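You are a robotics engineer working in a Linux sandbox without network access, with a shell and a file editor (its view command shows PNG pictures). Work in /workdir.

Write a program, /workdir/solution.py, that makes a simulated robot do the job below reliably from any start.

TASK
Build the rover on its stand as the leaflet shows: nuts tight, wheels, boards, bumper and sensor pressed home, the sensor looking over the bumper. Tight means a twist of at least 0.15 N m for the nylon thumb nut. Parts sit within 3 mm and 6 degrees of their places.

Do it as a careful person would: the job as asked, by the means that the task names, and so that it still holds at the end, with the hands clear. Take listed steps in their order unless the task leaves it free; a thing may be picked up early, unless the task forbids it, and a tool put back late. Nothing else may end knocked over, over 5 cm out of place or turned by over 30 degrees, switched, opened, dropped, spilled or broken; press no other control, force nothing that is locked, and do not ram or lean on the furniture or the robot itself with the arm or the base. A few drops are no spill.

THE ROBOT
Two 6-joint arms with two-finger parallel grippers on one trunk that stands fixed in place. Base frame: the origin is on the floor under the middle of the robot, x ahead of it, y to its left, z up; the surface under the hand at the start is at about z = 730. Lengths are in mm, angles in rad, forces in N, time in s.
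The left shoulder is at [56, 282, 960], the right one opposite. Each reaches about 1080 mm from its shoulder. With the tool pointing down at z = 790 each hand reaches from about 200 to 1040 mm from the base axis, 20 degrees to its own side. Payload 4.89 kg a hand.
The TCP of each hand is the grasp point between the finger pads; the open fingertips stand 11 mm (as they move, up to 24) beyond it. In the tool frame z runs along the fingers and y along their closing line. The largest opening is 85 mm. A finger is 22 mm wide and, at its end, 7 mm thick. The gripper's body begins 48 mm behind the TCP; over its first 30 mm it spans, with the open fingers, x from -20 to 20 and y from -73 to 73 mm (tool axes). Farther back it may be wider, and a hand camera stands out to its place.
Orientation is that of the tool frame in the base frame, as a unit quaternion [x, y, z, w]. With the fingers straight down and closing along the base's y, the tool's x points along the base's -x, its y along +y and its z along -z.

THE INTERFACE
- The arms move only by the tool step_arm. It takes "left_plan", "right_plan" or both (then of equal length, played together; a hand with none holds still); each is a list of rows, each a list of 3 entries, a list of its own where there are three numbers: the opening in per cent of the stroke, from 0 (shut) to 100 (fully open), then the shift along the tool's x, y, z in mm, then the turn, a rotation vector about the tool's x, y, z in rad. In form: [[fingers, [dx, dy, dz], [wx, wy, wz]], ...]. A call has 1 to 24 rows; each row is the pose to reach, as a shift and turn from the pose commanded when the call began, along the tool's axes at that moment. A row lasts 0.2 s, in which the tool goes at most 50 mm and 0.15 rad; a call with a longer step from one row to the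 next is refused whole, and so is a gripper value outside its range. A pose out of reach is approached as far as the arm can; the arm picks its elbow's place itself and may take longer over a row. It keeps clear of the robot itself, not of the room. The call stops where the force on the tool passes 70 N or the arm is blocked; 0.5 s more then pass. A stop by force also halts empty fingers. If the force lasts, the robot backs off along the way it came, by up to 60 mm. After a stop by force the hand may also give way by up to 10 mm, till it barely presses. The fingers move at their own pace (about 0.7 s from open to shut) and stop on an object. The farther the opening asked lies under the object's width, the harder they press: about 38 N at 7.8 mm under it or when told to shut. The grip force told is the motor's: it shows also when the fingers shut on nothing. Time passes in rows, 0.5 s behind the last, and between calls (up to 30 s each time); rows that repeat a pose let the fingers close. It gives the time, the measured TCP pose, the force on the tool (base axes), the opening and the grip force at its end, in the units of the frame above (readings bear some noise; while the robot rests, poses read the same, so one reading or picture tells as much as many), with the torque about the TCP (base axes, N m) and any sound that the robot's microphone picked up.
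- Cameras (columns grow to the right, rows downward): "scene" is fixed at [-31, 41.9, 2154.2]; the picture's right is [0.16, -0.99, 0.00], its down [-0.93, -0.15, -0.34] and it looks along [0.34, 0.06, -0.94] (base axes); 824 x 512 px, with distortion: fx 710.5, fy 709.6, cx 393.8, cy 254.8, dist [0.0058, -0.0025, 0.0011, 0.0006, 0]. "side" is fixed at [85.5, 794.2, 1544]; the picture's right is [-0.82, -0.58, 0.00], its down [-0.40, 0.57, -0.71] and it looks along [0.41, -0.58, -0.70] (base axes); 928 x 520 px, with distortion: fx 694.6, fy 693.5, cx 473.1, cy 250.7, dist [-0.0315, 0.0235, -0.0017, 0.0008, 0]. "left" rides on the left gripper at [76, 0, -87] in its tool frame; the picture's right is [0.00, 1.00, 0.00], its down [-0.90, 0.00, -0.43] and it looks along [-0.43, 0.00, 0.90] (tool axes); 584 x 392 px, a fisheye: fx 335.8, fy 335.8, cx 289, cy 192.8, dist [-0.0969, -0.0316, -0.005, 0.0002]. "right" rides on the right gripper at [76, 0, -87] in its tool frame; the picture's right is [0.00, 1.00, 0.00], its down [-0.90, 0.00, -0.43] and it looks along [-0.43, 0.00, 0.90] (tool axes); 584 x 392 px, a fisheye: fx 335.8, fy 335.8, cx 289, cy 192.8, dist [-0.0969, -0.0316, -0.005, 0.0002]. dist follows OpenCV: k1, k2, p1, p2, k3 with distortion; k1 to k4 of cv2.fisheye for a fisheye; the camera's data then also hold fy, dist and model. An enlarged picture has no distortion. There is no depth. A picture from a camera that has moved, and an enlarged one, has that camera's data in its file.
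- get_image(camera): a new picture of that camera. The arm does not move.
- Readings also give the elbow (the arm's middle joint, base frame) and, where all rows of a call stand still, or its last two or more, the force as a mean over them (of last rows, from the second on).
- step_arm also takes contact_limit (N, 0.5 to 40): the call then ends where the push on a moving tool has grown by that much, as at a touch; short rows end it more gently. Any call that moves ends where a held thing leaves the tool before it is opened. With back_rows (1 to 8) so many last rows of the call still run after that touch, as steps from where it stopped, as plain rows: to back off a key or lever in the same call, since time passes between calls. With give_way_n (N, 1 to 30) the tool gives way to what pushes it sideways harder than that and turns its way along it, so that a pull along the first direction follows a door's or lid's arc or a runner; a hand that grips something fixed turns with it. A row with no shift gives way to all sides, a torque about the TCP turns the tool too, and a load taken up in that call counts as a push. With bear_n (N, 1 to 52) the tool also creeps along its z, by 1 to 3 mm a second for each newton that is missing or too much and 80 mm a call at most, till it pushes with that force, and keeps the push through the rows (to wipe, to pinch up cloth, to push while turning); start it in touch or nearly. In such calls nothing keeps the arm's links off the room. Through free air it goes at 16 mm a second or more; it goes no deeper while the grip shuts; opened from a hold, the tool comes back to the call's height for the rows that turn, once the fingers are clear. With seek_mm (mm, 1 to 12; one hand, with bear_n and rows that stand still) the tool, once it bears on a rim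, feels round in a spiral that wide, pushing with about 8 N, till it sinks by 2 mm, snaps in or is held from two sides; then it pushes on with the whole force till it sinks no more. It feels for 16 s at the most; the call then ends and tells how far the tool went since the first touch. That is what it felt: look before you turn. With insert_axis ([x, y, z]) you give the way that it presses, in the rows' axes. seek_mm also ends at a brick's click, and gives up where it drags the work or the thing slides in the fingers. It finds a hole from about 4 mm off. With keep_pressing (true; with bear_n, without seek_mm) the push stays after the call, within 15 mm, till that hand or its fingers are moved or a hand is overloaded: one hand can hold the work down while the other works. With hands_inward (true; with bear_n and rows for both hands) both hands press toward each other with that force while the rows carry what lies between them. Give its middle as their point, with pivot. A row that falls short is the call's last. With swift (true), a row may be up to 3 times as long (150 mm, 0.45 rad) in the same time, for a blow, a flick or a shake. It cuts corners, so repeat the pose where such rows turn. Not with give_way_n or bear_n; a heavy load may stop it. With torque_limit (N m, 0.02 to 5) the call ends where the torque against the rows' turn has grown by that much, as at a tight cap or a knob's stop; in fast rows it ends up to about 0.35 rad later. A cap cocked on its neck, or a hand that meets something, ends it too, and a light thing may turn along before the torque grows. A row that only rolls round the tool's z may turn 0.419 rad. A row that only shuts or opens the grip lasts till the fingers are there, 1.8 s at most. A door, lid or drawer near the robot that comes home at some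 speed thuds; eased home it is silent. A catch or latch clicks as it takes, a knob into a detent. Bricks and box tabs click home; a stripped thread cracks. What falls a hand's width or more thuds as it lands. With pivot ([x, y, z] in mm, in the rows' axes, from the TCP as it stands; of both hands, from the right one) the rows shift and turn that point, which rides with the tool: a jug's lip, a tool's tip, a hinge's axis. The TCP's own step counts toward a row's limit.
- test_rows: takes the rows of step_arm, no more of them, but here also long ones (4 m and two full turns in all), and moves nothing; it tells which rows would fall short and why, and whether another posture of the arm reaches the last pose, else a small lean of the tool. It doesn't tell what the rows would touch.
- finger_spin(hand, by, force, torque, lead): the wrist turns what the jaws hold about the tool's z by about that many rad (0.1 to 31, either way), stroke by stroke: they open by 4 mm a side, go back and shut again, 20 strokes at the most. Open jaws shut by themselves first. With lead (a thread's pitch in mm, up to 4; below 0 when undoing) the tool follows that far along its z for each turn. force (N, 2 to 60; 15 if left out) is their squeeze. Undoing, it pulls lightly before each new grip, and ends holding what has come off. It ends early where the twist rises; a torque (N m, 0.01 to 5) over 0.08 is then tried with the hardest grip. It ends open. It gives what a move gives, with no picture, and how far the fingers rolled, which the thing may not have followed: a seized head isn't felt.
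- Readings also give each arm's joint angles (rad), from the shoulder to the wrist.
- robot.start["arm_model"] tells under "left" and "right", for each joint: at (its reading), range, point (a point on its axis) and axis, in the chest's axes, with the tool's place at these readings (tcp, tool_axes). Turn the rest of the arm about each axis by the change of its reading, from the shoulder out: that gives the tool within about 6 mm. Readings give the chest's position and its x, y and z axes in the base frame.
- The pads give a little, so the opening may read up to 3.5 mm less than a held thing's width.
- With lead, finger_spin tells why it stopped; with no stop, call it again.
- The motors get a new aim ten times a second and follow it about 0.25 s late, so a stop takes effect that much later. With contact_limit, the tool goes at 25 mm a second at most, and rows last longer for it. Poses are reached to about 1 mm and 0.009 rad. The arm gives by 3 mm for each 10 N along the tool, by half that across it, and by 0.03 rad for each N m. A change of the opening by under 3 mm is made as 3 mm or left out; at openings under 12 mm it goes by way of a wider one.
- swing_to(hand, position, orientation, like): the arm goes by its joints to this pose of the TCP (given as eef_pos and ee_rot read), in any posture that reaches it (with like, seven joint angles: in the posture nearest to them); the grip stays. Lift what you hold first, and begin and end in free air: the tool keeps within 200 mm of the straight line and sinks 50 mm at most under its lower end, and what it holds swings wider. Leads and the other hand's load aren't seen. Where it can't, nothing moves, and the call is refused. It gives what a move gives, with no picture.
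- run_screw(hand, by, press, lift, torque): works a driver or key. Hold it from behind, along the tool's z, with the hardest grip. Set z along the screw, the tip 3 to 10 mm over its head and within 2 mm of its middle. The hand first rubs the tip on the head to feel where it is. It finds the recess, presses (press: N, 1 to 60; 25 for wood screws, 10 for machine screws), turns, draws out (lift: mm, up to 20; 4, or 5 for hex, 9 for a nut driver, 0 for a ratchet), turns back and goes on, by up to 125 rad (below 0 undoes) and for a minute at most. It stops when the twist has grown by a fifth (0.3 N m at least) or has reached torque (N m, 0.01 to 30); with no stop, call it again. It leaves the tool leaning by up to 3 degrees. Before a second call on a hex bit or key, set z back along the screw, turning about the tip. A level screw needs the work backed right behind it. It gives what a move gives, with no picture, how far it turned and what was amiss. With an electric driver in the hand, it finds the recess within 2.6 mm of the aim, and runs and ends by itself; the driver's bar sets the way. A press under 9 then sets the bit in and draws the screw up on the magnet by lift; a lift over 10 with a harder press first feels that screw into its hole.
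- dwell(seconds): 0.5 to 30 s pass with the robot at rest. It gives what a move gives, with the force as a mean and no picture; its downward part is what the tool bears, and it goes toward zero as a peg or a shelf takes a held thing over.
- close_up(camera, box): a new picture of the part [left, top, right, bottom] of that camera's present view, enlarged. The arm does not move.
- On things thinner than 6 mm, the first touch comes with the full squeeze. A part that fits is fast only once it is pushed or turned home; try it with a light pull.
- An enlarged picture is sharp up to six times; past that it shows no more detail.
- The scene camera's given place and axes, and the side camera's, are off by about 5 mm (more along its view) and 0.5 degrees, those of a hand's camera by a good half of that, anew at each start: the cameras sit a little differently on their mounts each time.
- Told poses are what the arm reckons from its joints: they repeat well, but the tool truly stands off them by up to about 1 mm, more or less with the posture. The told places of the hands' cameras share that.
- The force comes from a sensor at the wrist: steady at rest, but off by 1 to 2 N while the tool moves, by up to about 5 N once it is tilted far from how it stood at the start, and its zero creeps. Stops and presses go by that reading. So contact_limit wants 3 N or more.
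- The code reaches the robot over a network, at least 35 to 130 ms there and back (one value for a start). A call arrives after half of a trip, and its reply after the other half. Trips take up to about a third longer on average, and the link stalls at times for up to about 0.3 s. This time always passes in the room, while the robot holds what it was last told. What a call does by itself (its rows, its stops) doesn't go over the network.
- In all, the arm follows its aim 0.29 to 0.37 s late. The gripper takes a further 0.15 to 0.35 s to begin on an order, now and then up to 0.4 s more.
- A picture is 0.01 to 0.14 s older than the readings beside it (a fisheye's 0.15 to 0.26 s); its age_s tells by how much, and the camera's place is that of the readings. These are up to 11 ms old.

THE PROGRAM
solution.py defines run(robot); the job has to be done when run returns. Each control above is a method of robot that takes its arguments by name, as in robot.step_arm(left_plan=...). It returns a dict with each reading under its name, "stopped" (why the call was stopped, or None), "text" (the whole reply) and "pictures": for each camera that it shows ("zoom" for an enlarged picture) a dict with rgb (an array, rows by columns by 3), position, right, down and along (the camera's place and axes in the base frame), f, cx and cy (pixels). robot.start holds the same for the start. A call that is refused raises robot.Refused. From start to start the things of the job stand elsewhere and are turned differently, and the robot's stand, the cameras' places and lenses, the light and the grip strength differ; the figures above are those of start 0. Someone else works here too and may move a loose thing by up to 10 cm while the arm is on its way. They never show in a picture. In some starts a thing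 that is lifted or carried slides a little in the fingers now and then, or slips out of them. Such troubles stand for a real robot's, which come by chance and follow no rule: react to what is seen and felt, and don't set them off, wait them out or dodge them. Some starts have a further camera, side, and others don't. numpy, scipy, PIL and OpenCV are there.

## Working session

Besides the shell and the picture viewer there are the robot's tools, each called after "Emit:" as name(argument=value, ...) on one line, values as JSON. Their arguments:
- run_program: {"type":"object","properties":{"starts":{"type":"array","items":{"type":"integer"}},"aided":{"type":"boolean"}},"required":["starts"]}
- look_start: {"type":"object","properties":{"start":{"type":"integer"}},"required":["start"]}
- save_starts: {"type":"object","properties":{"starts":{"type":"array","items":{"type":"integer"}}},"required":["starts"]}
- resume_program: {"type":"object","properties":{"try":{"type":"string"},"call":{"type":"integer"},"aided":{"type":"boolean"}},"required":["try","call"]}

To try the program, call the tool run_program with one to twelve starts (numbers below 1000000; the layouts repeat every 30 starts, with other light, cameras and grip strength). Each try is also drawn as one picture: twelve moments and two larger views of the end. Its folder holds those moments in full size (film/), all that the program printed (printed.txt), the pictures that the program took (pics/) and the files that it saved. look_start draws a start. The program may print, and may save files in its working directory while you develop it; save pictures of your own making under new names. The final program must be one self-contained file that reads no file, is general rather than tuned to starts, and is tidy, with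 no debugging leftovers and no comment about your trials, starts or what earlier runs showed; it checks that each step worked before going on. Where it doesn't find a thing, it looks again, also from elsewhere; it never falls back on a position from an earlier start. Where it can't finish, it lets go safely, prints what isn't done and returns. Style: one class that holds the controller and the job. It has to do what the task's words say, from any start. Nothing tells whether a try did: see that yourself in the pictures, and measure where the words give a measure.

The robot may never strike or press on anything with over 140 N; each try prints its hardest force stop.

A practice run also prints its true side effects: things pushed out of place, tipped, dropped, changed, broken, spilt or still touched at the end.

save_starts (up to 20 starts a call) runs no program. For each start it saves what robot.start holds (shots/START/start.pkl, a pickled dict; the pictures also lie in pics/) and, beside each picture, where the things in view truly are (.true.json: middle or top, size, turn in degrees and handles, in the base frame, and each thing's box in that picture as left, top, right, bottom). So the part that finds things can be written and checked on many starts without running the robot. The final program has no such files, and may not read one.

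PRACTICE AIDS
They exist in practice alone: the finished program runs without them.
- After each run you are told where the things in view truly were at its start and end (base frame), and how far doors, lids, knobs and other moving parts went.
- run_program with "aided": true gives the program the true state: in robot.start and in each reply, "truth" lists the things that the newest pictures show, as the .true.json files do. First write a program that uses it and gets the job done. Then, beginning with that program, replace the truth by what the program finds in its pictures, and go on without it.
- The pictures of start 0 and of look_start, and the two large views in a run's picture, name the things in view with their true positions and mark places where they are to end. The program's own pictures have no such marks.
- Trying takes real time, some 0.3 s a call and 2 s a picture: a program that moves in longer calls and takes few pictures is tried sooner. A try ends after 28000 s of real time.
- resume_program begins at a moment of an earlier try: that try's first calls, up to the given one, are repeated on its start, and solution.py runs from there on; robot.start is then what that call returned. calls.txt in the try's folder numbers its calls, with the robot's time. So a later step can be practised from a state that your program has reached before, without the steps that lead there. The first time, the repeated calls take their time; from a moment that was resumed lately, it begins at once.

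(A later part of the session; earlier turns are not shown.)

View /workdir/v/m0.png

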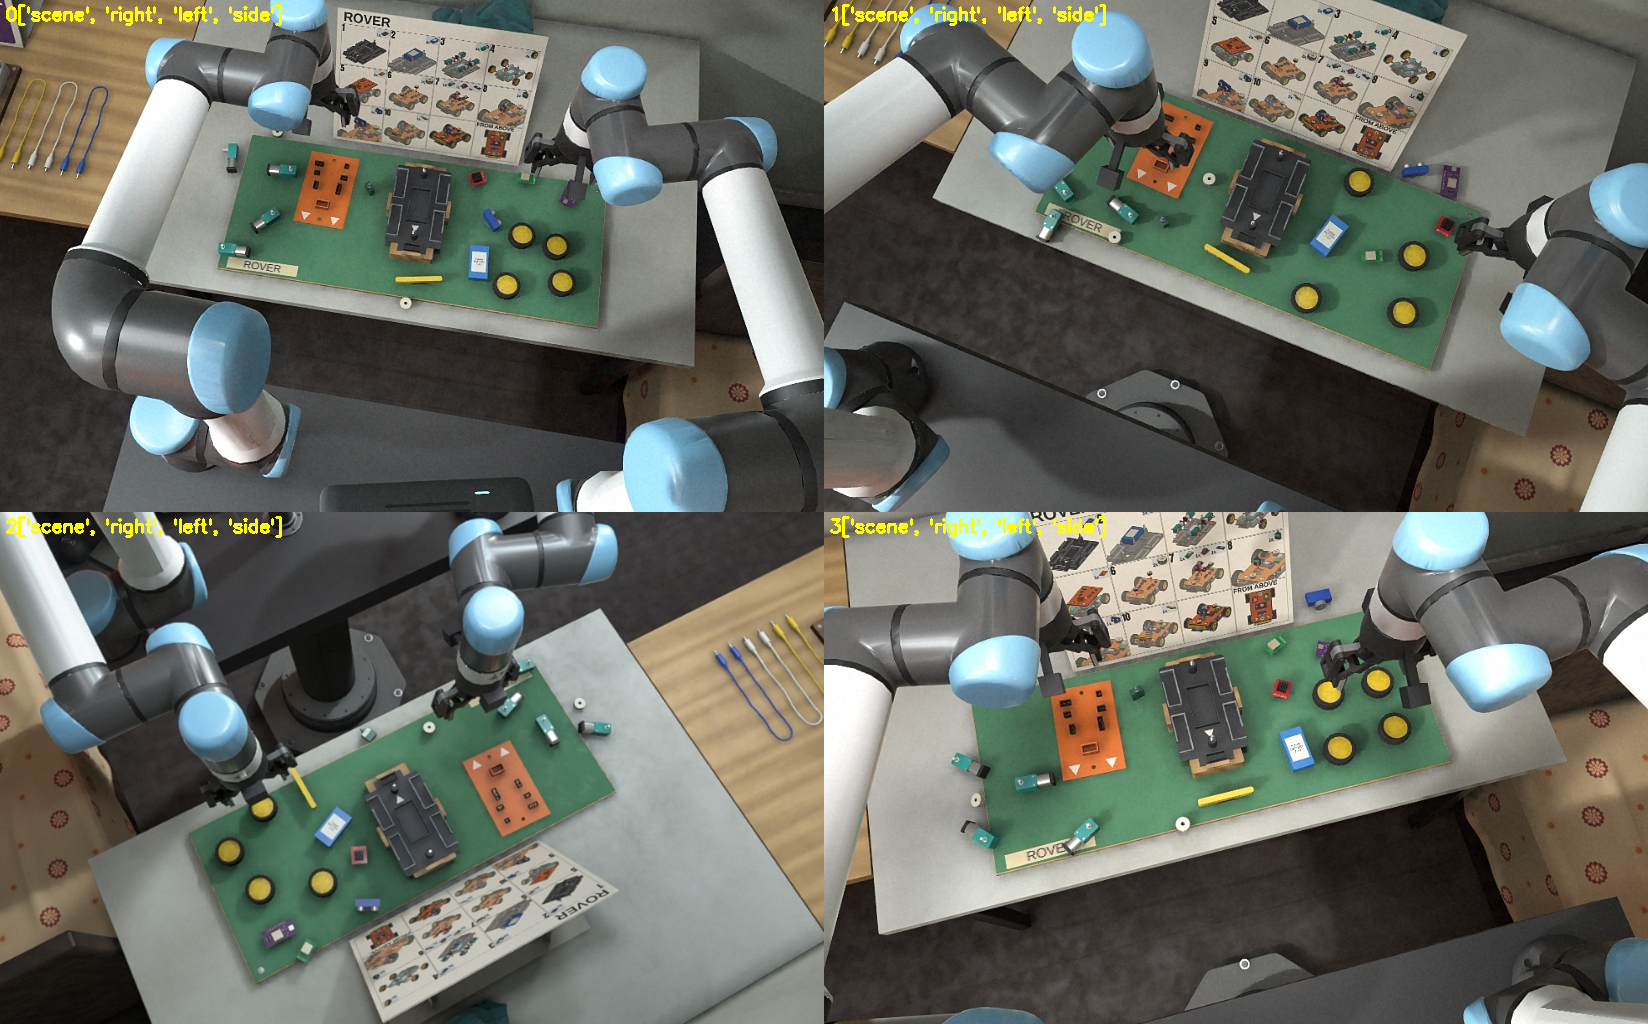

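View /workdir/v/m1.png

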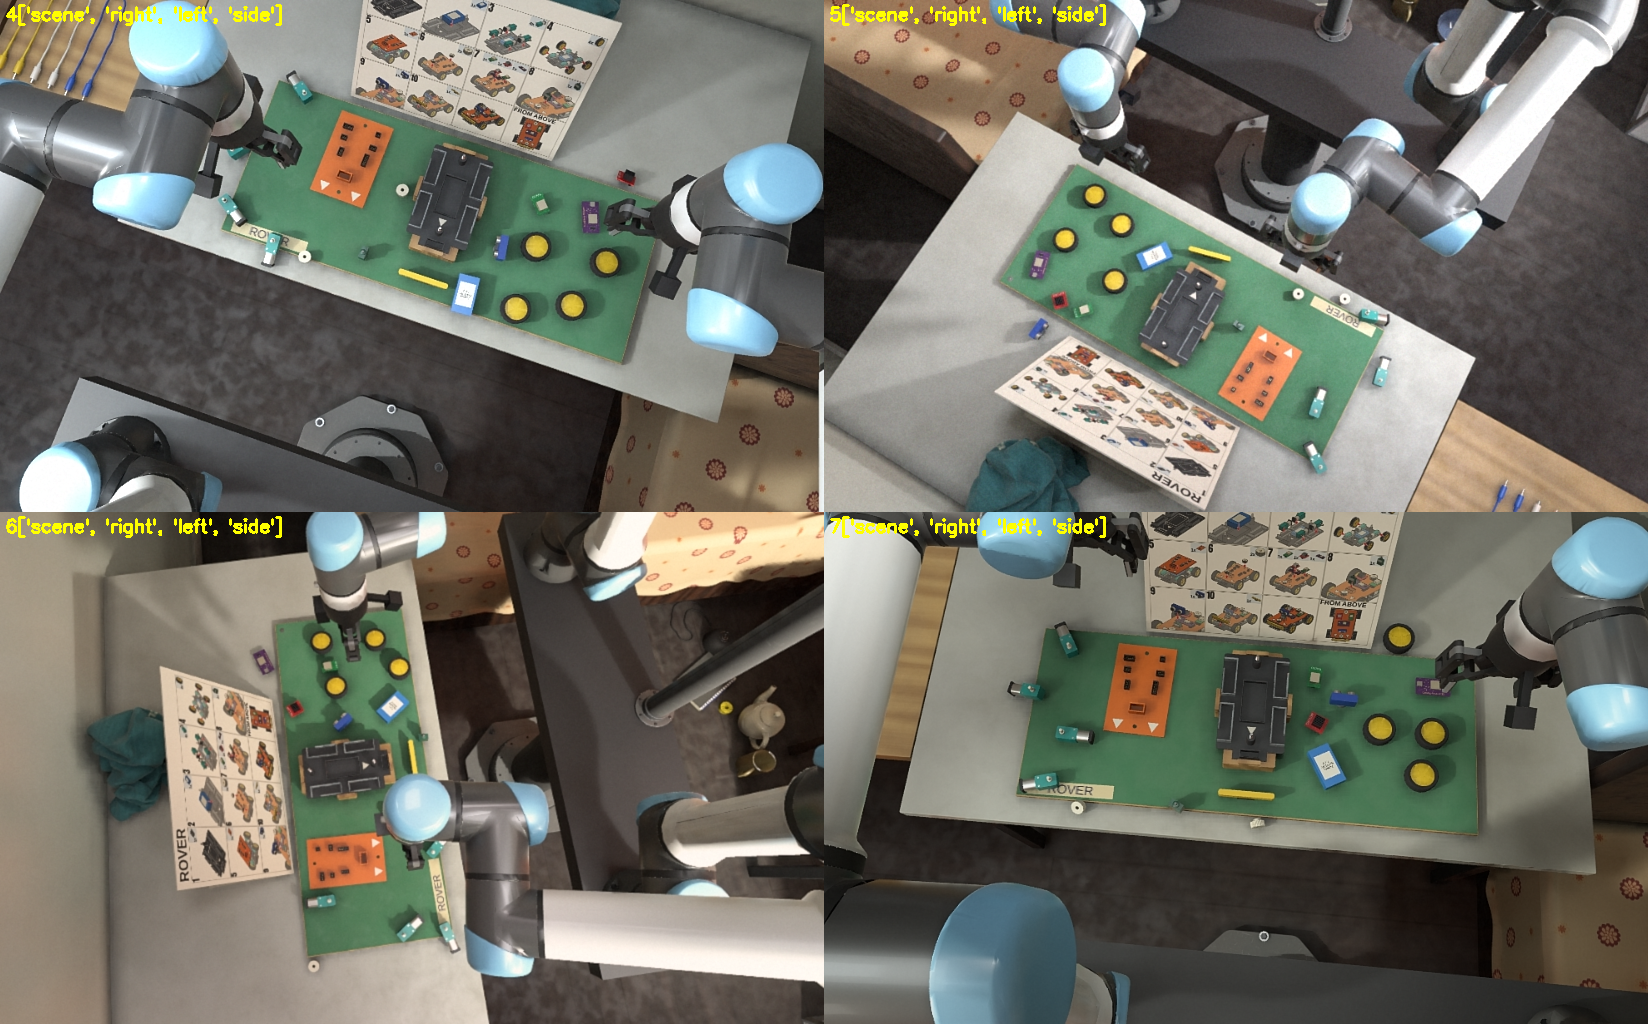

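```bash
cd /workdir; cat > /tmp/t.py <<'E'
import json,glob,collections
for s in range(30):
    th={}
    for f in glob.glob(f'shots/{s}/pics/*.true.json'):
        for t in json.load(open(f))['things']:
            th[(t['name'],tuple(t['centre']))]=t
    print('==',s,len(th),len(glob.glob(f'shots/{s}/pics/*.true.json')))
    print('; '.join(f"{t['name'].split()[-1]} {[int(v) for v in t['centre']]} y{t['yaw']:.0f} t{t['tilt']}" for k,t in sorted(th.items())))
E
python3 /tmp/t.py
```

```text
== 0 16 4
pack [489, -57, 751] y-86 t0; controller [682, -236, 748] y-20 t0; motor [435, 454, 757] y-87 t0; motor [512, 404, 757] y136 t0; motor [634, 395, 757] y94 t0; motor [650, 520, 741] y-171 t90; servo [621, 197, 758] y40 t0; board [685, -31, 752] y26 t0; nut [384, 81, 739] y109 t32; nut [732, 428, 737] y147 t0; receiver [702, -137, 750] y-1 t0; wheel [449, -120, 751] y2 t0; wheel [473, -232, 751] y-90 t0; wheel [552, -214, 751] y-84 t0; wheel [565, -140, 751] y-90 t0; deck [608, 290, 749] y-92 t0
== 1 16 4
pack [609, -205, 751] y-106 t0; controller [803, -388, 737] y-169 t0; motor [429, 292, 754] y171 t14; motor [508, 305, 757] y60 t0; motor [510, 175, 757] y73 t0; motor [637, 326, 757] y153 t0; servo [519, 95, 758] y53 t0; board [710, -404, 752] y-98 t0; nut [455, 168, 748] y-124 t0; nut [628, 46, 748] y-175 t0; receiver [603, -294, 750] y25 t0; wheel [482, -207, 751] y81 t0; wheel [523, -382, 751] y-90 t0; wheel [632, -366, 751] y106 t0; wheel [730, -223, 751] y-5 t0; deck [659, 140, 749] y-92 t0
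== 2 16 4
pack [572, -204, 751] y26 t0; controller [706, -385, 748] y-90 t0; motor [447, 293, 757] y-95 t0; motor [509, 238, 757] y110 t0; motor [595, 275, 757] y0 t0; motor [635, 366, 752] y-121 t11; servo [422, -54, 736] y116 t90; board [644, -184, 752] y-113 t0; nut [476, 63, 748] y131 t0; nut [572, 369, 737] y124 t0; receiver [759, -353, 750] y34 t0; wheel [471, -310, 751] y139 t0; wheel [521, -404, 751] y162 t0; wheel [615, -382, 751] y-90 t0; wheel [660, -270, 751] y43 t0; deck [658, 140, 749] y-92 t0
== 3 16 4
pack [528, -155, 751] y-86 t0; controller [695, -275, 748] y-116 t0; motor [469, 235, 757] y122 t0; motor [515, 399, 754] y46 t16; motor [582, 293, 757] y-92 t0; motor [640, 399, 754] y-132 t16; servo [701, 90, 758] y105 t0; board [646, -163, 752] y-122 t0; nut [448, 66, 748] y153 t0; nut [578, 394, 739] y32 t30; receiver [734, -175, 750] y26 t0; wheel [511, -227, 751] y145 t0; wheel [524, -332, 751] y-90 t0; wheel [615, -240, 751] y-90 t0; wheel [616, -332, 751] y-90 t0; deck [658, 190, 749] y-92 t0
== 4 16 4
pack [523, -49, 751] y94 t0; controller [742, -232, 748] y-162 t0; motor [486, 324, 756] y180 t18; motor [536, 422, 757] y-124 t0; motor [664, 450, 754] y-42 t16; motor [812, 386, 757] y53 t0; servo [537, 157, 758] y-5 t0; board [844, -279, 742] y169 t36; nut [495, 260, 748] y-5 t0; nut [677, 126, 748] y1 t0; receiver [736, -133, 750] y130 t0; wheel [528, -146, 751] y-10 t0; wheel [567, -243, 751] y-150 t0; wheel [653, -149, 751] y-37 t0; wheel [665, -282, 751] y-90 t0; deck [708, 240, 749] y-92 t0
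== 5 16 4
pack [600, -88, 751] y54 t0; controller [742, -302, 748] y-163 t0; motor [479, 400, 753] y109 t21; motor [577, 467, 746] y-171 t0; motor [703, 375, 757] y-173 t0; motor [806, 421, 757] y-124 t0; servo [645, 151, 758] y-97 t0; board [788, -219, 752] y-44 t0; nut [475, 326, 737] y166 t0; nut [518, 231, 748] y-81 t0; receiver [782, -162, 750] y48 t0; wheel [544, -280, 751] y-169 t0; wheel [574, -190, 751] y-90 t0; wheel [666, -282, 751] y-90 t0; wheel [692, -136, 751] y92 t0; deck [709, 240, 749] y-92 t0
== 6 16 4
pack [505, -102, 751] y127 t0; controller [804, -267, 737] y-70 t0; motor [447, 236, 757] y-139 t0; motor [455, 435, 757] y106 t0; motor [535, 403, 757] y-146 t0; motor [725, 322, 757] y-1 t0; servo [444, -17, 758] y-4 t0; board [737, -131, 752] y113 t0; nut [551, 147, 748] y77 t0; nut [755, 454, 737] y-105 t0; receiver [643, -228, 750] y-85 t0; wheel [475, -199, 751] y-35 t0; wheel [524, -282, 751] y-90 t0; wheel [633, -172, 751] y-179 t0; wheel [655, -293, 751] y-124 t0; deck [658, 240, 749] y-92 t0
== 7 16 4
pack [489, -50, 751] y119 t0; controller [656, -235, 748] y-90 t0; motor [416, 443, 757] y105 t0; motor [508, 394, 757] y-92 t0; motor [586, 498, 755] y80 t15; motor [691, 437, 757] y30 t0; servo [396, 202, 758] y63 t0; board [569, -30, 752] y156 t0; nut [381, 62, 741] y103 t90; nut [384, 371, 739] y29 t39; receiver [656, -22, 750] y85 t0; wheel [487, -214, 751] y-37 t0; wheel [566, -232, 751] y-90 t0; wheel [566, -140, 751] y-90 t0; wheel [752, -175, 740] y151 t0; deck [609, 290, 749] y-92 t0
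== 8 16 4
pack [500, -123, 751] y96 t0; controller [753, -314, 737] y44 t0; motor [399, 330, 757] y-70 t0; motor [402, 225, 757] y-104 t0; motor [519, 420, 746] y108 t0; motor [730, 347, 754] y-112 t23; servo [529, 97, 758] y90 t0; board [592, -166, 752] y-111 t0; nut [382, 5, 741] y-41 t90; nut [511, 352, 748] y35 t0; receiver [521, -198, 750] y-159 t0; wheel [451, -207, 751] y-6 t0; wheel [473, -352, 751] y22 t0; wheel [581, -311, 751] y163 t0; wheel [667, -270, 751] y120 t0; deck [608, 190, 749] y-92 t0
== 9 16 4
pack [443, -107, 751] y-80 t0; controller [570, -302, 748] y80 t0; motor [358, 358, 757] y53 t0; motor [489, 465, 741] y-14 t90; motor [588, 415, 757] y53 t0; motor [677, 426, 756] y-3 t18; servo [344, 34, 758] y-137 t0; board [628, -155, 752] y-5 t0; nut [395, 204, 748] y-25 t0; nut [698, 316, 737] y10 t0; receiver [628, -74, 750] y-67 t0; wheel [376, -186, 751] y110 t0; wheel [435, -287, 751] y141 t0; wheel [538, -84, 751] y-79 t0; wheel [664, -303, 751] y89 t0; deck [551, 255, 749] y90 t0
== 10 16 4
pack [433, -188, 751] y176 t0; controller [520, -221, 748] y-18 t0; motor [481, 365, 746] y-145 t0; motor [553, 319, 757] y-86 t0; motor [635, 357, 753] y-59 t11; motor [651, 262, 757] y41 t0; servo [362, 120, 736] y61 t90; board [662, -400, 752] y-11 t0; nut [400, 62, 748] y-48 t0; nut [402, 191, 748] y169 t0; receiver [676, -172, 750] y67 t0; wheel [435, -371, 751] y24 t0; wheel [473, -290, 751] y-90 t0; wheel [565, -382, 751] y-90 t0; wheel [565, -290, 751] y-90 t0; deck [608, 140, 749] y-92 t0
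== 11 16 4
pack [624, -171, 751] y0 t0; controller [489, -166, 748] y-82 t0; motor [328, 310, 754] y124 t17; motor [422, 408, 752] y-60 t11; motor [471, 303, 757] y151 t0; motor [504, 419, 752] y95 t10; servo [383, 169, 758] y130 t0; board [590, -274, 752] y3 t0; nut [379, 249, 748] y-31 t0; nut [442, 141, 748] y158 t0; receiver [665, -278, 745] y102 t22; wheel [369, -335, 751] y-68 t0; wheel [384, -160, 751] y120 t0; wheel [516, -332, 751] y-90 t0; wheel [520, -256, 751] y-104 t0; deck [559, 190, 749] y-92 t0
== 12 16 4
pack [532, -249, 751] y2 t0; controller [654, -421, 748] y-124 t0; motor [498, 197, 757] y-9 t0; motor [593, 312, 753] y67 t11; motor [692, 283, 757] y-178 t0; motor [776, 309, 753] y79 t12; servo [510, -15, 758] y42 t0; board [738, -433, 752] y-54 t0; nut [636, -15, 748] y5 t0; nut [834, 211, 741] y91 t90; receiver [629, -237, 750] y131 t0; wheel [532, -445, 751] y-123 t0; wheel [573, -340, 751] y-90 t0; wheel [748, -359, 751] y106 t0; wheel [835, -408, 747] y-1 t15; deck [708, 90, 749] y-92 t0
== 13 16 4
pack [625, -326, 751] y-5 t0; controller [703, -349, 748] y-124 t0; motor [454, 256, 757] y-159 t0; motor [488, 172, 757] y165 t0; motor [726, 298, 753] y163 t24; motor [803, 135, 752] y-157 t10; servo [474, -24, 758] y132 t0; board [782, -376, 742] y-28 t18; nut [667, 5, 748] y-91 t0; nut [792, 242, 737] y113 t0; receiver [538, -233, 750] y-116 t0; wheel [491, -321, 751] y87 t0; wheel [507, -450, 751] y-135 t0; wheel [607, -437, 751] y158 t0; wheel [734, -446, 751] y169 t0; deck [638, 143, 749] y26 t0
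== 14 16 4
pack [381, -233, 751] y-165 t0; controller [588, -425, 748] y-117 t0; motor [332, 135, 754] y-111 t24; motor [361, 227, 757] y177 t0; motor [459, 268, 757] y35 t0; motor [684, 216, 753] y60 t17; servo [383, 50, 758] y-29 t0; board [590, -233, 752] y-47 t0; nut [511, -20, 748] y-152 t0; nut [570, 279, 748] y-28 t0; receiver [597, -355, 750] y20 t0; wheel [412, -353, 751] y56 t0; wheel [424, -432, 751] y-90 t0; wheel [529, -321, 751] y-86 t0; wheel [662, -422, 751] y90 t0; deck [558, 90, 749] y-92 t0
== 15 16 4
pack [414, -201, 751] y48 t0; controller [668, -363, 743] y120 t15; motor [307, 150, 741] y87 t90; motor [369, 298, 757] y-64 t0; motor [399, 207, 757] y135 t0; motor [535, 370, 746] y75 t0; servo [364, 61, 758] y-17 t0; board [535, -213, 752] y95 t0; nut [334, -14, 741] y119 t56; nut [682, 205, 737] y-162 t0; receiver [601, -378, 750] y-70 t0; wheel [424, -382, 751] y-90 t0; wheel [424, -290, 751] y-90 t0; wheel [521, -364, 751] y-179 t0; wheel [548, -280, 751] y173 t0; deck [505, 234, 749] y-3 t0
== 16 16 4
pack [638, -149, 751] y-32 t0; controller [806, -335, 748] y-90 t0; motor [578, 199, 757] y89 t0; motor [581, 301, 757] y72 t0; motor [705, 406, 753] y104 t12; motor [816, 418, 746] y51 t0; servo [841, 78, 758] y125 t0; board [840, -247, 752] y2 t0; nut [532, 121, 737] y-92 t0; nut [902, 269, 737] y143 t180; receiver [888, -322, 739] y180 t40; wheel [636, -352, 751] y-66 t0; wheel [718, -138, 751] y-10 t0; wheel [777, -222, 751] y-3 t0; wheel [815, -141, 751] y101 t0; deck [741, 213, 749] y-143 t0
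== 17 16 4
pack [437, -90, 751] y98 t0; controller [451, -277, 748] y-103 t0; motor [427, 281, 757] y-94 t0; motor [435, 463, 746] y179 t0; motor [670, 406, 757] y92 t0; motor [731, 336, 754] y152 t15; servo [463, 185, 758] y-112 t0; board [748, -302, 741] y-44 t0; nut [402, 378, 748] y-57 t0; nut [562, 147, 748] y111 t0; receiver [710, -241, 750] y-133 t0; wheel [473, -190, 751] y-90 t0; wheel [565, -190, 751] y-90 t0; wheel [585, -266, 751] y1 t0; wheel [679, -107, 751] y166 t0; deck [581, 308, 749] y-174 t0
== 18 16 4
pack [469, -23, 751] y17 t0; controller [767, -290, 748] y73 t0; motor [452, 303, 757] y-175 t0; motor [499, 401, 757] y133 t0; motor [565, 459, 753] y90 t12; motor [720, 364, 757] y71 t0; servo [575, 134, 758] y-3 t0; board [686, -293, 752] y-59 t0; nut [491, 246, 748] y5 t0; nut [679, 147, 748] y-42 t0; receiver [634, -114, 750] y177 t0; wheel [479, -299, 751] y-76 t0; wheel [510, -115, 751] y101 t0; wheel [586, -270, 751] y56 t0; wheel [713, -165, 751] y-136 t0; deck [658, 240, 749] y-92 t0
== 19 16 4
pack [475, -37, 751] y91 t0; controller [675, -238, 748] y-42 t0; motor [449, 388, 757] y28 t0; motor [537, 473, 757] y-15 t0; motor [540, 357, 757] y80 t0; motor [783, 439, 753] y-66 t20; servo [648, 185, 758] y120 t0; board [742, -126, 752] y-177 t0; nut [454, 476, 748] y-177 t0; nut [492, 171, 748] y-156 t0; receiver [699, -37, 750] y-18 t0; wheel [489, -123, 751] y149 t0; wheel [507, -228, 751] y-104 t0; wheel [654, -138, 751] y-79 t0; wheel [779, -223, 748] y62 t18; deck [658, 290, 749] y-92 t0
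== 20 16 4
pack [639, -153, 751] y113 t0; controller [806, -335, 748] y-90 t0; motor [531, 313, 754] y-121 t19; motor [589, 218, 757] y-89 t0; motor [629, 358, 757] y41 t0; motor [892, 307, 752] y119 t14; servo [764, 87, 758] y96 t0; board [779, -125, 752] y179 t0; nut [576, 113, 748] y132 t0; nut [767, 408, 741] y9 t90; receiver [710, -294, 750] y73 t0; wheel [596, -260, 751] y-179 t0; wheel [623, -332, 751] y-90 t0; wheel [815, -259, 751] y177 t0; wheel [903, -337, 740] y22 t0; deck [758, 190, 749] y-92 t0
== 21 16 4
pack [579, -255, 751] y-86 t0; controller [734, -354, 748] y117 t0; motor [507, 232, 757] y146 t0; motor [615, 256, 757] y-101 t0; motor [790, 97, 757] y-96 t0; motor [834, 191, 746] y-86 t0; servo [511, -238, 758] y160 t0; board [817, -389, 752] y20 t0; nut [715, 2, 748] y99 t0; nut [759, 281, 748] y-125 t0; receiver [668, -274, 750] y119 t0; wheel [574, -432, 751] y-90 t0; wheel [574, -340, 751] y-90 t0; wheel [666, -340, 751] y-90 t0; wheel [696, -441, 751] y-84 t0; deck [607, 108, 749] y89 t0
== 22 16 4
pack [481, -107, 751] y-16 t0; controller [691, -278, 748] y116 t0; motor [447, 332, 757] y-103 t0; motor [541, 323, 757] y23 t0; motor [627, 418, 752] y53 t10; motor [751, 343, 757] y-8 t0; servo [459, 101, 758] y165 t0; board [618, -327, 752] y-72 t0; nut [565, 397, 737] y104 t0; nut [680, 83, 748] y-117 t0; receiver [551, -334, 750] y104 t0; wheel [477, -329, 751] y-74 t0; wheel [513, -200, 751] y60 t0; wheel [615, -240, 751] y-90 t0; wheel [779, -298, 748] y151 t18; deck [658, 190, 749] y-92 t0
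== 23 16 4
pack [478, -105, 751] y-86 t0; controller [426, -291, 748] y10 t0; motor [421, 301, 757] y107 t0; motor [554, 419, 757] y79 t0; motor [613, 407, 757] y59 t0; motor [738, 380, 752] y118 t11; servo [418, 154, 758] y141 t0; board [489, -296, 752] y-172 t0; nut [371, 105, 741] y84 t90; nut [396, 365, 748] y89 t0; receiver [640, -126, 750] y118 t0; wheel [472, -218, 751] y41 t0; wheel [565, -282, 751] y-90 t0; wheel [565, -190, 751] y-90 t0; wheel [726, -266, 749] y-108 t20; deck [608, 240, 749] y-92 t0
== 24 16 4
pack [508, -124, 751] y-73 t0; controller [782, -340, 742] y-49 t12; motor [445, 337, 757] y-25 t0; motor [446, 229, 757] y145 t0; motor [693, 367, 757] y137 t0; motor [807, 244, 746] y-131 t0; servo [730, 108, 758] y-162 t0; board [716, -289, 752] y0 t0; nut [448, 78, 748] y29 t0; nut [580, 297, 748] y-53 t0; receiver [734, -145, 750] y-71 t0; wheel [485, -231, 751] y27 t0; wheel [493, -347, 751] y-44 t0; wheel [616, -332, 751] y-90 t0; wheel [721, -213, 751] y104 t0; deck [658, 190, 749] y-92 t0
== 25 16 4
pack [545, -34, 751] y-53 t0; controller [730, -248, 748] y139 t0; motor [455, 325, 757] y156 t0; motor [597, 480, 757] y52 t0; motor [677, 501, 753] y-34 t13; motor [793, 419, 752] y139 t11; servo [475, 174, 758] y-55 t0; board [792, -164, 741] y148 t0; nut [577, 193, 748] y-102 t0; nut [600, 402, 748] y-85 t0; receiver [688, -61, 750] y120 t0; wheel [500, -221, 751] y159 t0; wheel [524, -140, 751] y-90 t0; wheel [609, -154, 751] y96 t0; wheel [632, -243, 751] y-59 t0; deck [659, 290, 749] y-92 t0
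== 26 16 4
pack [451, -156, 751] y86 t0; controller [640, -300, 748] y-47 t0; motor [455, 419, 741] y8 t90; motor [490, 280, 757] y-7 t0; motor [687, 373, 757] y118 t0; motor [752, 257, 746] y80 t0; servo [451, 86, 758] y-27 t0; board [728, -351, 746] y45 t28; nut [421, 335, 748] y-170 t0; nut [525, 102, 748] y42 t0; receiver [695, -227, 750] y1 t0; wheel [439, -319, 751] y91 t0; wheel [474, -240, 751] y-90 t0; wheel [566, -332, 751] y-90 t0; wheel [592, -207, 751] y-55 t0; deck [608, 190, 749] y-92 t0
== 27 16 4
pack [685, -197, 751] y-179 t0; controller [780, -336, 742] y137 t12; motor [516, 377, 757] y-153 t0; motor [588, 333, 757] y-108 t0; motor [677, 413, 746] y-31 t0; motor [760, 345, 757] y-156 t0; servo [409, 63, 736] y-67 t90; board [747, -260, 752] y168 t0; nut [451, 220, 748] y43 t0; nut [453, 129, 748] y56 t0; receiver [698, -126, 750] y-129 t0; wheel [491, -346, 751] y108 t0; wheel [524, -240, 751] y-90 t0; wheel [598, -148, 751] y-130 t0; wheel [616, -240, 751] y-90 t0; deck [642, 190, 749] y-165 t0
== 28 16 4
pack [574, -19, 751] y-172 t0; controller [803, -67, 748] y70 t0; motor [530, 346, 754] y-115 t20; motor [670, 413, 757] y36 t0; motor [877, 444, 756] y-146 t18; motor [898, 373, 746] y-103 t0; servo [708, 185, 758] y162 t0; board [892, -222, 741] y-52 t0; nut [534, 435, 741] y-4 t58; nut [544, 240, 748] y-127 t0; receiver [819, -167, 750] y-5 t0; wheel [623, -232, 751] y-90 t0; wheel [623, -140, 751] y-90 t0; wheel [715, -232, 751] y-90 t0; wheel [715, -140, 751] y-90 t0; deck [758, 290, 749] y-92 t0
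== 29 16 4
pack [513, -124, 751] y114 t0; controller [576, -217, 748] y-47 t0; motor [398, 441, 757] y-68 t0; motor [556, 417, 757] y-27 t0; motor [648, 405, 757] y-18 t0; motor [687, 476, 754] y20 t13; servo [349, -2, 758] y-149 t0; board [649, -230, 752] y-68 t0; nut [387, 376, 748] y-64 t0; nut [573, 202, 748] y150 t0; receiver [705, -217, 739] y174 t0; wheel [388, -242, 751] y-58 t0; wheel [412, -66, 751] y-78 t0; wheel [494, -229, 751] y92 t0; wheel [603, -42, 751] y97 t0; deck [558, 290, 749] y-92 t0
```

```bash
cd /workdir; cat > solution.py <<'E'
import numpy as np, time, os
from scipy.spatial.transform import Rotation as Rot
def run(robot):
    s=robot.start
    print(os.getcwd(), os.listdir('.'))
    print([t for t in s.get('truth',[])][:40] if isinstance(s.get('truth'),list) else s.get('truth'))
    t=time.time()
    for box in [[330,0,440,80],[430,0,550,90],[330,60,440,150],[420,70,540,170],[370,150,470,270],[285,140,385,240]]:
        r=robot.close_up(camera='scene',box=box)
        print(time.time()-t, r['text'], {k:(v['rgb'].shape,v['f'],v['cx'],v['cy']) for k,v in r['pictures'].items()})
    r=robot.step_arm(right_plan=[[100,[0,10,0],[0,0,0]]])
    print(time.time()-t, r['text'], list(r['pictures']), list(r))
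    r=robot.get_image(camera='right')
    print(time.time()-t, r['text'], list(r['pictures']), list(r))
    r=robot.close_up(camera='right',box=[300,220,540,392])
    print(time.time()-t, r['text'], {k:{a:b for a,b in v.items() if a!='rgb'} for k,v in r['pictures'].items()})
    r=robot.test_rows(right_plan=[[100,[0,10,0],[0,0,3]],[100,[0,10,0],[0,0,6]]])
    print(r)
E
```

```text
(no output)
```

Emit:
run_program(starts=[0], aided=true)

```text
start 0: the program ran to its end; ended at 2 s after 10 calls; force stops 0; side effects: none; picture: runs/004_start0/film.png
truly, at the start (base frame, mm): battery pack middle [489.0, -57.0, 751.0], turned -86.0 degrees; gear motor middle [435.0, 454.0, 757.0], turned -87.0 degrees; gear motor middle [634.0, 395.0, 757.0], turned 94.0 degrees; gear motor middle [512.0, 404.0, 757.0], turned 136.0 degrees; gear motor middle [650.0, 520.0, 741.0], turned -171.0 degrees; top deck middle [608.0, 290.0, 749.0], turned -92.0 degrees; head servo middle [621.0, 197.0, 758.0], turned 40.0 degrees; rover wheel middle [449.0, -120.0, 751.0], turned 2.0 degrees; rover wheel middle [473.0, -232.0, 751.0], turned -90.0 degrees; rover wheel middle [565.0, -140.0, 751.0], turned -90.0 degrees; rover wheel middle [552.0, -214.0, 751.0], turned -84.0 degrees; nylon thumb nut middle [732.0, 428.0, 737.0], turned 147.0 degrees; nylon thumb nut middle [384.0, 81.0, 739.0], turned 109.0 degrees; drive controller middle [682.0, -236.0, 748.0], turned -20.0 degrees; motor driver board middle [685.0, -31.0, 752.0], turned 26.0 degrees; remote receiver middle [702.0, -137.0, 750.0], turned -1.0 degrees
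truly, at the end (base frame, mm): battery pack middle [489.0, -57.0, 751.0], turned -86.0 degrees; gear motor middle [435.0, 454.0, 757.0], turned -87.0 degrees; gear motor middle [634.0, 395.0, 757.0], turned 94.0 degrees; gear motor middle [512.0, 404.0, 757.0], turned 136.0 degrees; gear motor middle [650.0, 520.0, 741.0], turned -171.0 degrees; top deck middle [608.0, 290.0, 749.0], turned -92.0 degrees; head servo middle [621.0, 197.0, 758.0], turned 40.0 degrees; rover wheel middle [449.0, -120.0, 751.0], turned 2.0 degrees; rover wheel middle [473.0, -232.0, 751.0], turned -90.0 degrees; rover wheel middle [565.0, -140.0, 751.0], turned -90.0 degrees; rover wheel middle [552.0, -214.0, 751.0], turned -84.0 degrees; nylon thumb nut middle [732.0, 428.0, 737.0], turned 147.0 degrees; nylon thumb nut middle [384.0, 81.0, 739.0], turned 109.0 degrees; drive controller middle [682.0, -236.0, 748.0], turned -20.0 degrees; motor driver board middle [685.0, -31.0, 752.0], turned 26.0 degrees; remote receiver middle [702.0, -137.0, 750.0], turned -1.0 degrees
hes the last pose)', 'right hand would fall short': 'row 1, 2 (row 1: joint 6 at its end (1 is at the shoulder); short by 2.0 mm and 0.244 rad; another posture of the arm reaches the last pose)', 'truth': [{'name': 'battery pack', 'centre': [489.0, -57.0, 751.0], 'size': [38.0, 72.0, 20.0], 'yaw': -86.0, 'tilt': 0, 'foot_top_z': [741.0, 760.0]}, {'name': 'gear motor', 'centre': [435.0, 454.0, 757.0], 'size': [64.0, 22.0, 33.0], 'yaw': -87.0, 'tilt': 0, 'foot_top_z': [741.0, 774.0]}, {'name': 'gear motor', 'centre': [634.0, 395.0, 757.0], 'size': [64.0, 22.0, 33.0], 'yaw': 94.0, 'tilt': 0, 'foot_top_z': [741.0, 774.0]}, {'name': 'gear motor', 'centre': [512.0, 404.0, 757.0], 'size': [64.0, 22.0, 33.0], 'yaw': 136.0,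 'tilt': 0, 'foot_top_z': [741.0, 774.0]}, {'name': 'gear motor', 'centre': [650.0, 520.0, 741.0], 'size': [64.0, 22.0, 33.0], 'yaw': -171.0, 'tilt': 90, 'foot_top_z': [730.0, 752.0]}, {'name': 'top deck', 'centre': [608.0, 290.0, 749.0], 'size': [110.0, 172.0, 16.0], 'yaw': -92.0, 'tilt': 0, 'foot_top_z': [741.0, 757.0]}, {'name': 'head servo', 'centre': [621.0, 197.0, 758.0], 'size': [23.0, 12.0, 35.0], 'yaw': 40.0, 'tilt': 0, 'foot_top_z': [741.0, 776.0]}, {'name': 'rover wheel', 'centre': [449.0, -120.0, 751.0], 'size': [56.0, 55.0, 20.0], 'yaw': 2.0, 'tilt': 0, 'foot_top_z': [741.0, 761.0]}, {'name': 'rover wheel', 'centre': [473.0, -232.0, 751.0], 'size': [56.0, 55.0, 20.0], 'yaw': -90.0, 'tilt': 0, 'foot_top_z': [741.0, 761.0]}, {'name': 'rover wheel', 'centre': [565.0, -140.0, 751.0], 'size': [56.0, 55.0, 20.0], 'yaw': -90.0, 'tilt': 0, 'foot_top_z': [741.0, 761.0]}, {'name': 'rover wheel', 'centre': [552.0, -214.0, 751.0], 'size': [56.0, 55.0, 20.0], 'yaw': -84.0, 'tilt': 0, 'foot_top_z': [741.0, 761.0]}, {'name': 'nylon thumb nut', 'centre': [732.0, 428.0, 737.0], 'size': [23.0, 22.0, 14.0], 'yaw': 147.0, 'tilt': 0, 'foot_top_z': [730.0, 744.0]}, {'name': 'nylon thumb nut', 'centre': [384.0, 81.0, 739.0], 'size': [23.0, 22.0, 14.0], 'yaw': 109.0, 'tilt': 32, 'foot_top_z': [727.0, 752.0]}, {'name': 'drive controller', 'centre': [682.0, -236.0, 748.0], 'size': [62.0, 32.0, 13.0], 'yaw': -20.0, 'tilt': 0, 'foot_top_z': [741.0, 754.0]}, {'name': 'motor driver board', 'centre': [685.0, -31.0, 752.0], 'size': [30.0, 34.0, 22.0], 'yaw': 26.0, 'tilt': 0, 'foot_top_z': [741.0, 763.0]}, {'name': 'remote receiver', 'centre': [702.0, -137.0, 750.0], 'size': [24.0, 40.0, 18.0], 'yaw': -1.0, 'tilt': 0, 'foot_top_z': [741.0, 759.0]}], 'pictures': {}}
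```

```bash
cd /workdir; ls -R runs | head -50; cut -c1-1800 runs/004_start0/printed.txt | sed -n '1p;3,22p'; grep -n "^[0-9]*\.[0-9]* time_s\|^chest axes" runs/004_start0/printed.txt | cut -c1-900; tail -1 runs/004_start0/printed.txt | cut -c1-900; cat runs/004_start0/calls.txt
```

```text
runs:
004_start0

runs/004_start0:
calls.txt
film
film.png
pics
printed.txt
solution.py

runs/004_start0/film:
00_0s.png
01_0s.png
02_0s.png
03_0s.png
04_0s.png
05_0s.png
06_2s.png
07_2s.png
08_2s.png
09_2s.png
10_2s.png
11_2s.png

runs/004_start0/pics:
000_left.json
000_left.png
000_right.json
000_right.png
000_scene.json
000_scene.png
000_side.json
000_side.png
001_zoom.json
001_zoom.png
002_zoom.json
002_zoom.png
003_zoom.json
003_zoom.png
004_zoom.json
004_zoom.png
005_zoom.json
005_zoom.png
006_zoom.json
006_zoom.png
008_right.json
008_right.png
009_zoom.json
009_zoom.png
/workdir/runs/004_start0 ['.link', 'solution.py', 'printed.txt', 'pics']
0.8866262435913086 6.37 times; it has an f, cx and cy of its own {'zoom': ((511, 824, 3), 4528.2, 468.4, 1626.7)}
1.5594749450683594 5.67 times; it has an f, cx and cy of its own {'zoom': ((511, 824, 3), 4026.0, -132.7, 1446.2)}
2.2365028858184814 5.67 times; it has an f, cx and cy of its own {'zoom': ((511, 824, 3), 4026.0, 461.9, 1105.8)}
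2.8680031299591064 5.10 times; it has an f, cx and cy of its own {'zoom': ((511, 824, 3), 3624.1, -27.5, 944.3)}
3.607548952102661 4.25 times; it has an f, cx and cy of its own {'zoom': ((511, 824, 3), 3020.9, 300.4, 446.2)}
4.350605487823486 5.10 times; it has an f, cx and cy of its own {'zoom': ((511, 824, 3), 3621.0, 711.7, 586.3)}
5.471154689788818 time_s: 1.3
left_eef_pos: [591.0, 272.5, 1081.9]
left_ee_rot: [0.0, 1.0, 0.0, 0.0]
left_ft_force: [0.0, 0.0, 0.1]
left_moment: [-0.01, 0.0, 0.0]
left_opening: 85.2
left_grip_force: 0.1
left_joint angles: [0.026, 0.11, 0.0, 1.609, 1.721, 1.571, 0.026]
left_elbow: [107.1, 412.2, 1382.1]
right_eef_pos: [538.2, -144.3, 1101.8]
right_ee_rot: [0.0, 1.0, -0.001, -0.001]
right_ft_force: [-0.1, -0.4, -0.1]
right_moment: [0.05, -0.02, 0.0]
right_opening: 85.2
9:5.471154689788818 time_s: 1.3
28:chest axes: [[1.0, 0.0, 0.0], [0.0, 1.0, 0.0], [0.0, 0.0, 1.0]] [] ['stopped', 'text', 'time_s', 'left_eef_pos', 'left_ee_rot', 'left_ft_force', 'left_moment', 'left_opening', 'left_grip_force', 'left_joint angles', 'left_elbow', 'right_eef_pos', 'right_ee_rot', 'right_ft_force', 'right_moment', 'right_opening', 'right_grip_force', 'right_joint angles', 'right_elbow', "right joints allow a turn about the tool's z of", 'chest position', 'chest axes', 'truth', 'pictures']
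{'stopped': None, 'text': 'right hand would fall short: row 1, 2 (row 1: joint 6 at its end (1 is at the shoulder); short by 2.0 mm and 0.244 rad; another posture of the arm reaches the last pose)', 'right hand would fall short': 'row 1, 2 (row 1: joint 6 at its end (1 is at the shoulder); short by 2.0 mm and 0.244 rad; another posture of the arm reaches the last pose)', 'truth': [{'name': 'battery pack', 'centre': [489.0, -57.0, 751.0], 'size': [38.0, 72.0, 20.0], 'yaw': -86.0, 'tilt': 0, 'foot_top_z': [741.0, 760.0]}, {'name': 'gear motor', 'centre': [435.0, 454.0, 757.0], 'size': [64.0, 22.0, 33.0], 'yaw': -87.0, 'tilt': 0, 'foot_top_z': [741.0, 774.0]}, {'name': 'gear motor', 'centre': [634.0, 395.0, 757.0], 'size': [64.0, 22.0, 33.0], 'yaw': 94.0, 'tilt': 0, 'foot_top_z': [741.0, 774.0]}, {'name': 'gear motor', 'centre': [512.0, 404.0, 757.0], 'size': [64.0, 22.0, 33.0], 'yaw': 136.
1 0.1 s close_up
2 0.1 s close_up
3 0.2 s close_up
4 0.3 s close_up
5 0.3 s close_up
6 0.4 s close_up
7 1.3 s step_arm
8 1.4 s get_image
9 1.4 s close_up
10 1.5 s test_rows
```

View /workdir/runs/004_start0/film.png

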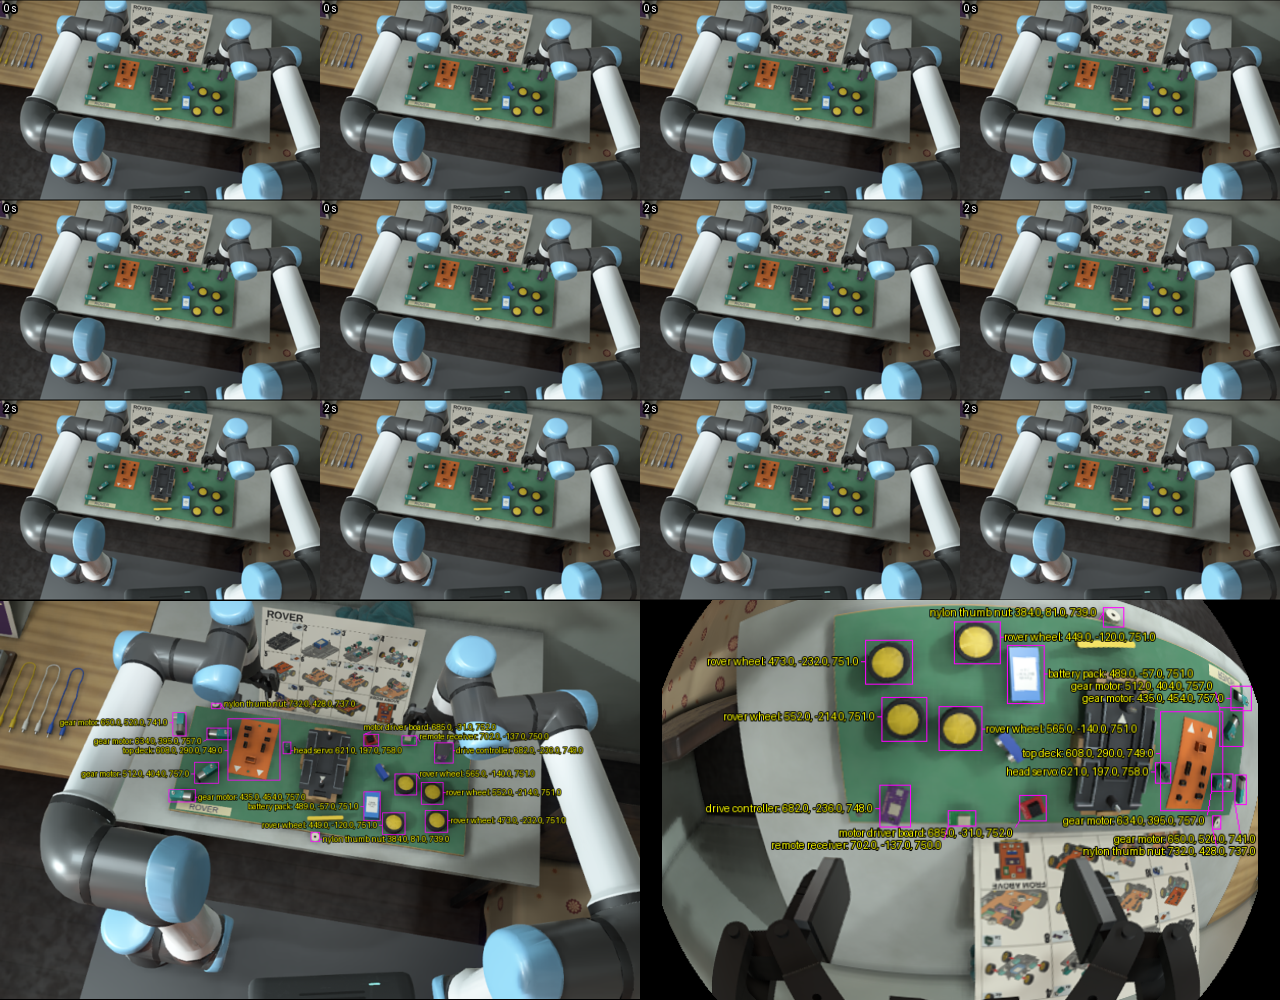

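```bash
cd /workdir; cat > mont.py <<'E'
import sys,cv2,numpy as np
def mont(files,out,cols=2,w=824):
    ims=[]
    for f in files:
        im=cv2.imread(f) if isinstance(f,str) else f
        s=w/im.shape[1]
        im=cv2.resize(im,None,fx=s,fy=s,interpolation=cv2.INTER_AREA if s<1 else cv2.INTER_CUBIC)
        if isinstance(f,str): cv2.putText(im,f.split('/')[-1][:-4],(4,14),0,.45,(0,255,255),1)
        ims.append(im)
    h=max(i.shape[0] for i in ims)
    ims=[cv2.copyMakeBorder(i[:,:w],0,h-i.shape[0],0,max(0,w-i.shape[1]),0) for i in ims]
    while len(ims)%cols: ims.append(np.zeros_like(ims[0]))
    cv2.imwrite(out,np.vstack([np.hstack(ims[i:i+cols]) for i in range(0,len(ims),cols)]))
if __name__=='__main__':
    mont(sys.argv[4:],sys.argv[1],int(sys.argv[2]),int(sys.argv[3]))
E
python3 mont.py v/a.png 2 824 runs/004_start0/pics/00[1-6]_zoom.png; grep -n "allow a turn" runs/004_start0/printed.txt | cut -c1-200; cat runs/004_start0/pics/009_zoom.json
```

```text
26:right joints allow a turn about the tool's z of: [2.793, -3.316]
28:chest axes: [[1.0, 0.0, 0.0], [0.0, 1.0, 0.0], [0.0, 0.0, 1.0]] [] ['stopped', 'text', 'time_s', 'left_eef_pos', 'left_ee_rot', 'left_ft_force', 'left_moment', 'left_opening', 'left_grip_force', 'l
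{"position": [461.8, -144.2, 1188.3], "right": [0.0001, 1.0, -0.0018], "down": [0.9034, 0.0006, 0.4289], "along": [0.4289, -0.0016, -0.9034], "f": 276.6, "cx": -9.3, "cy": -9.3, "age_s": 0.157}
```

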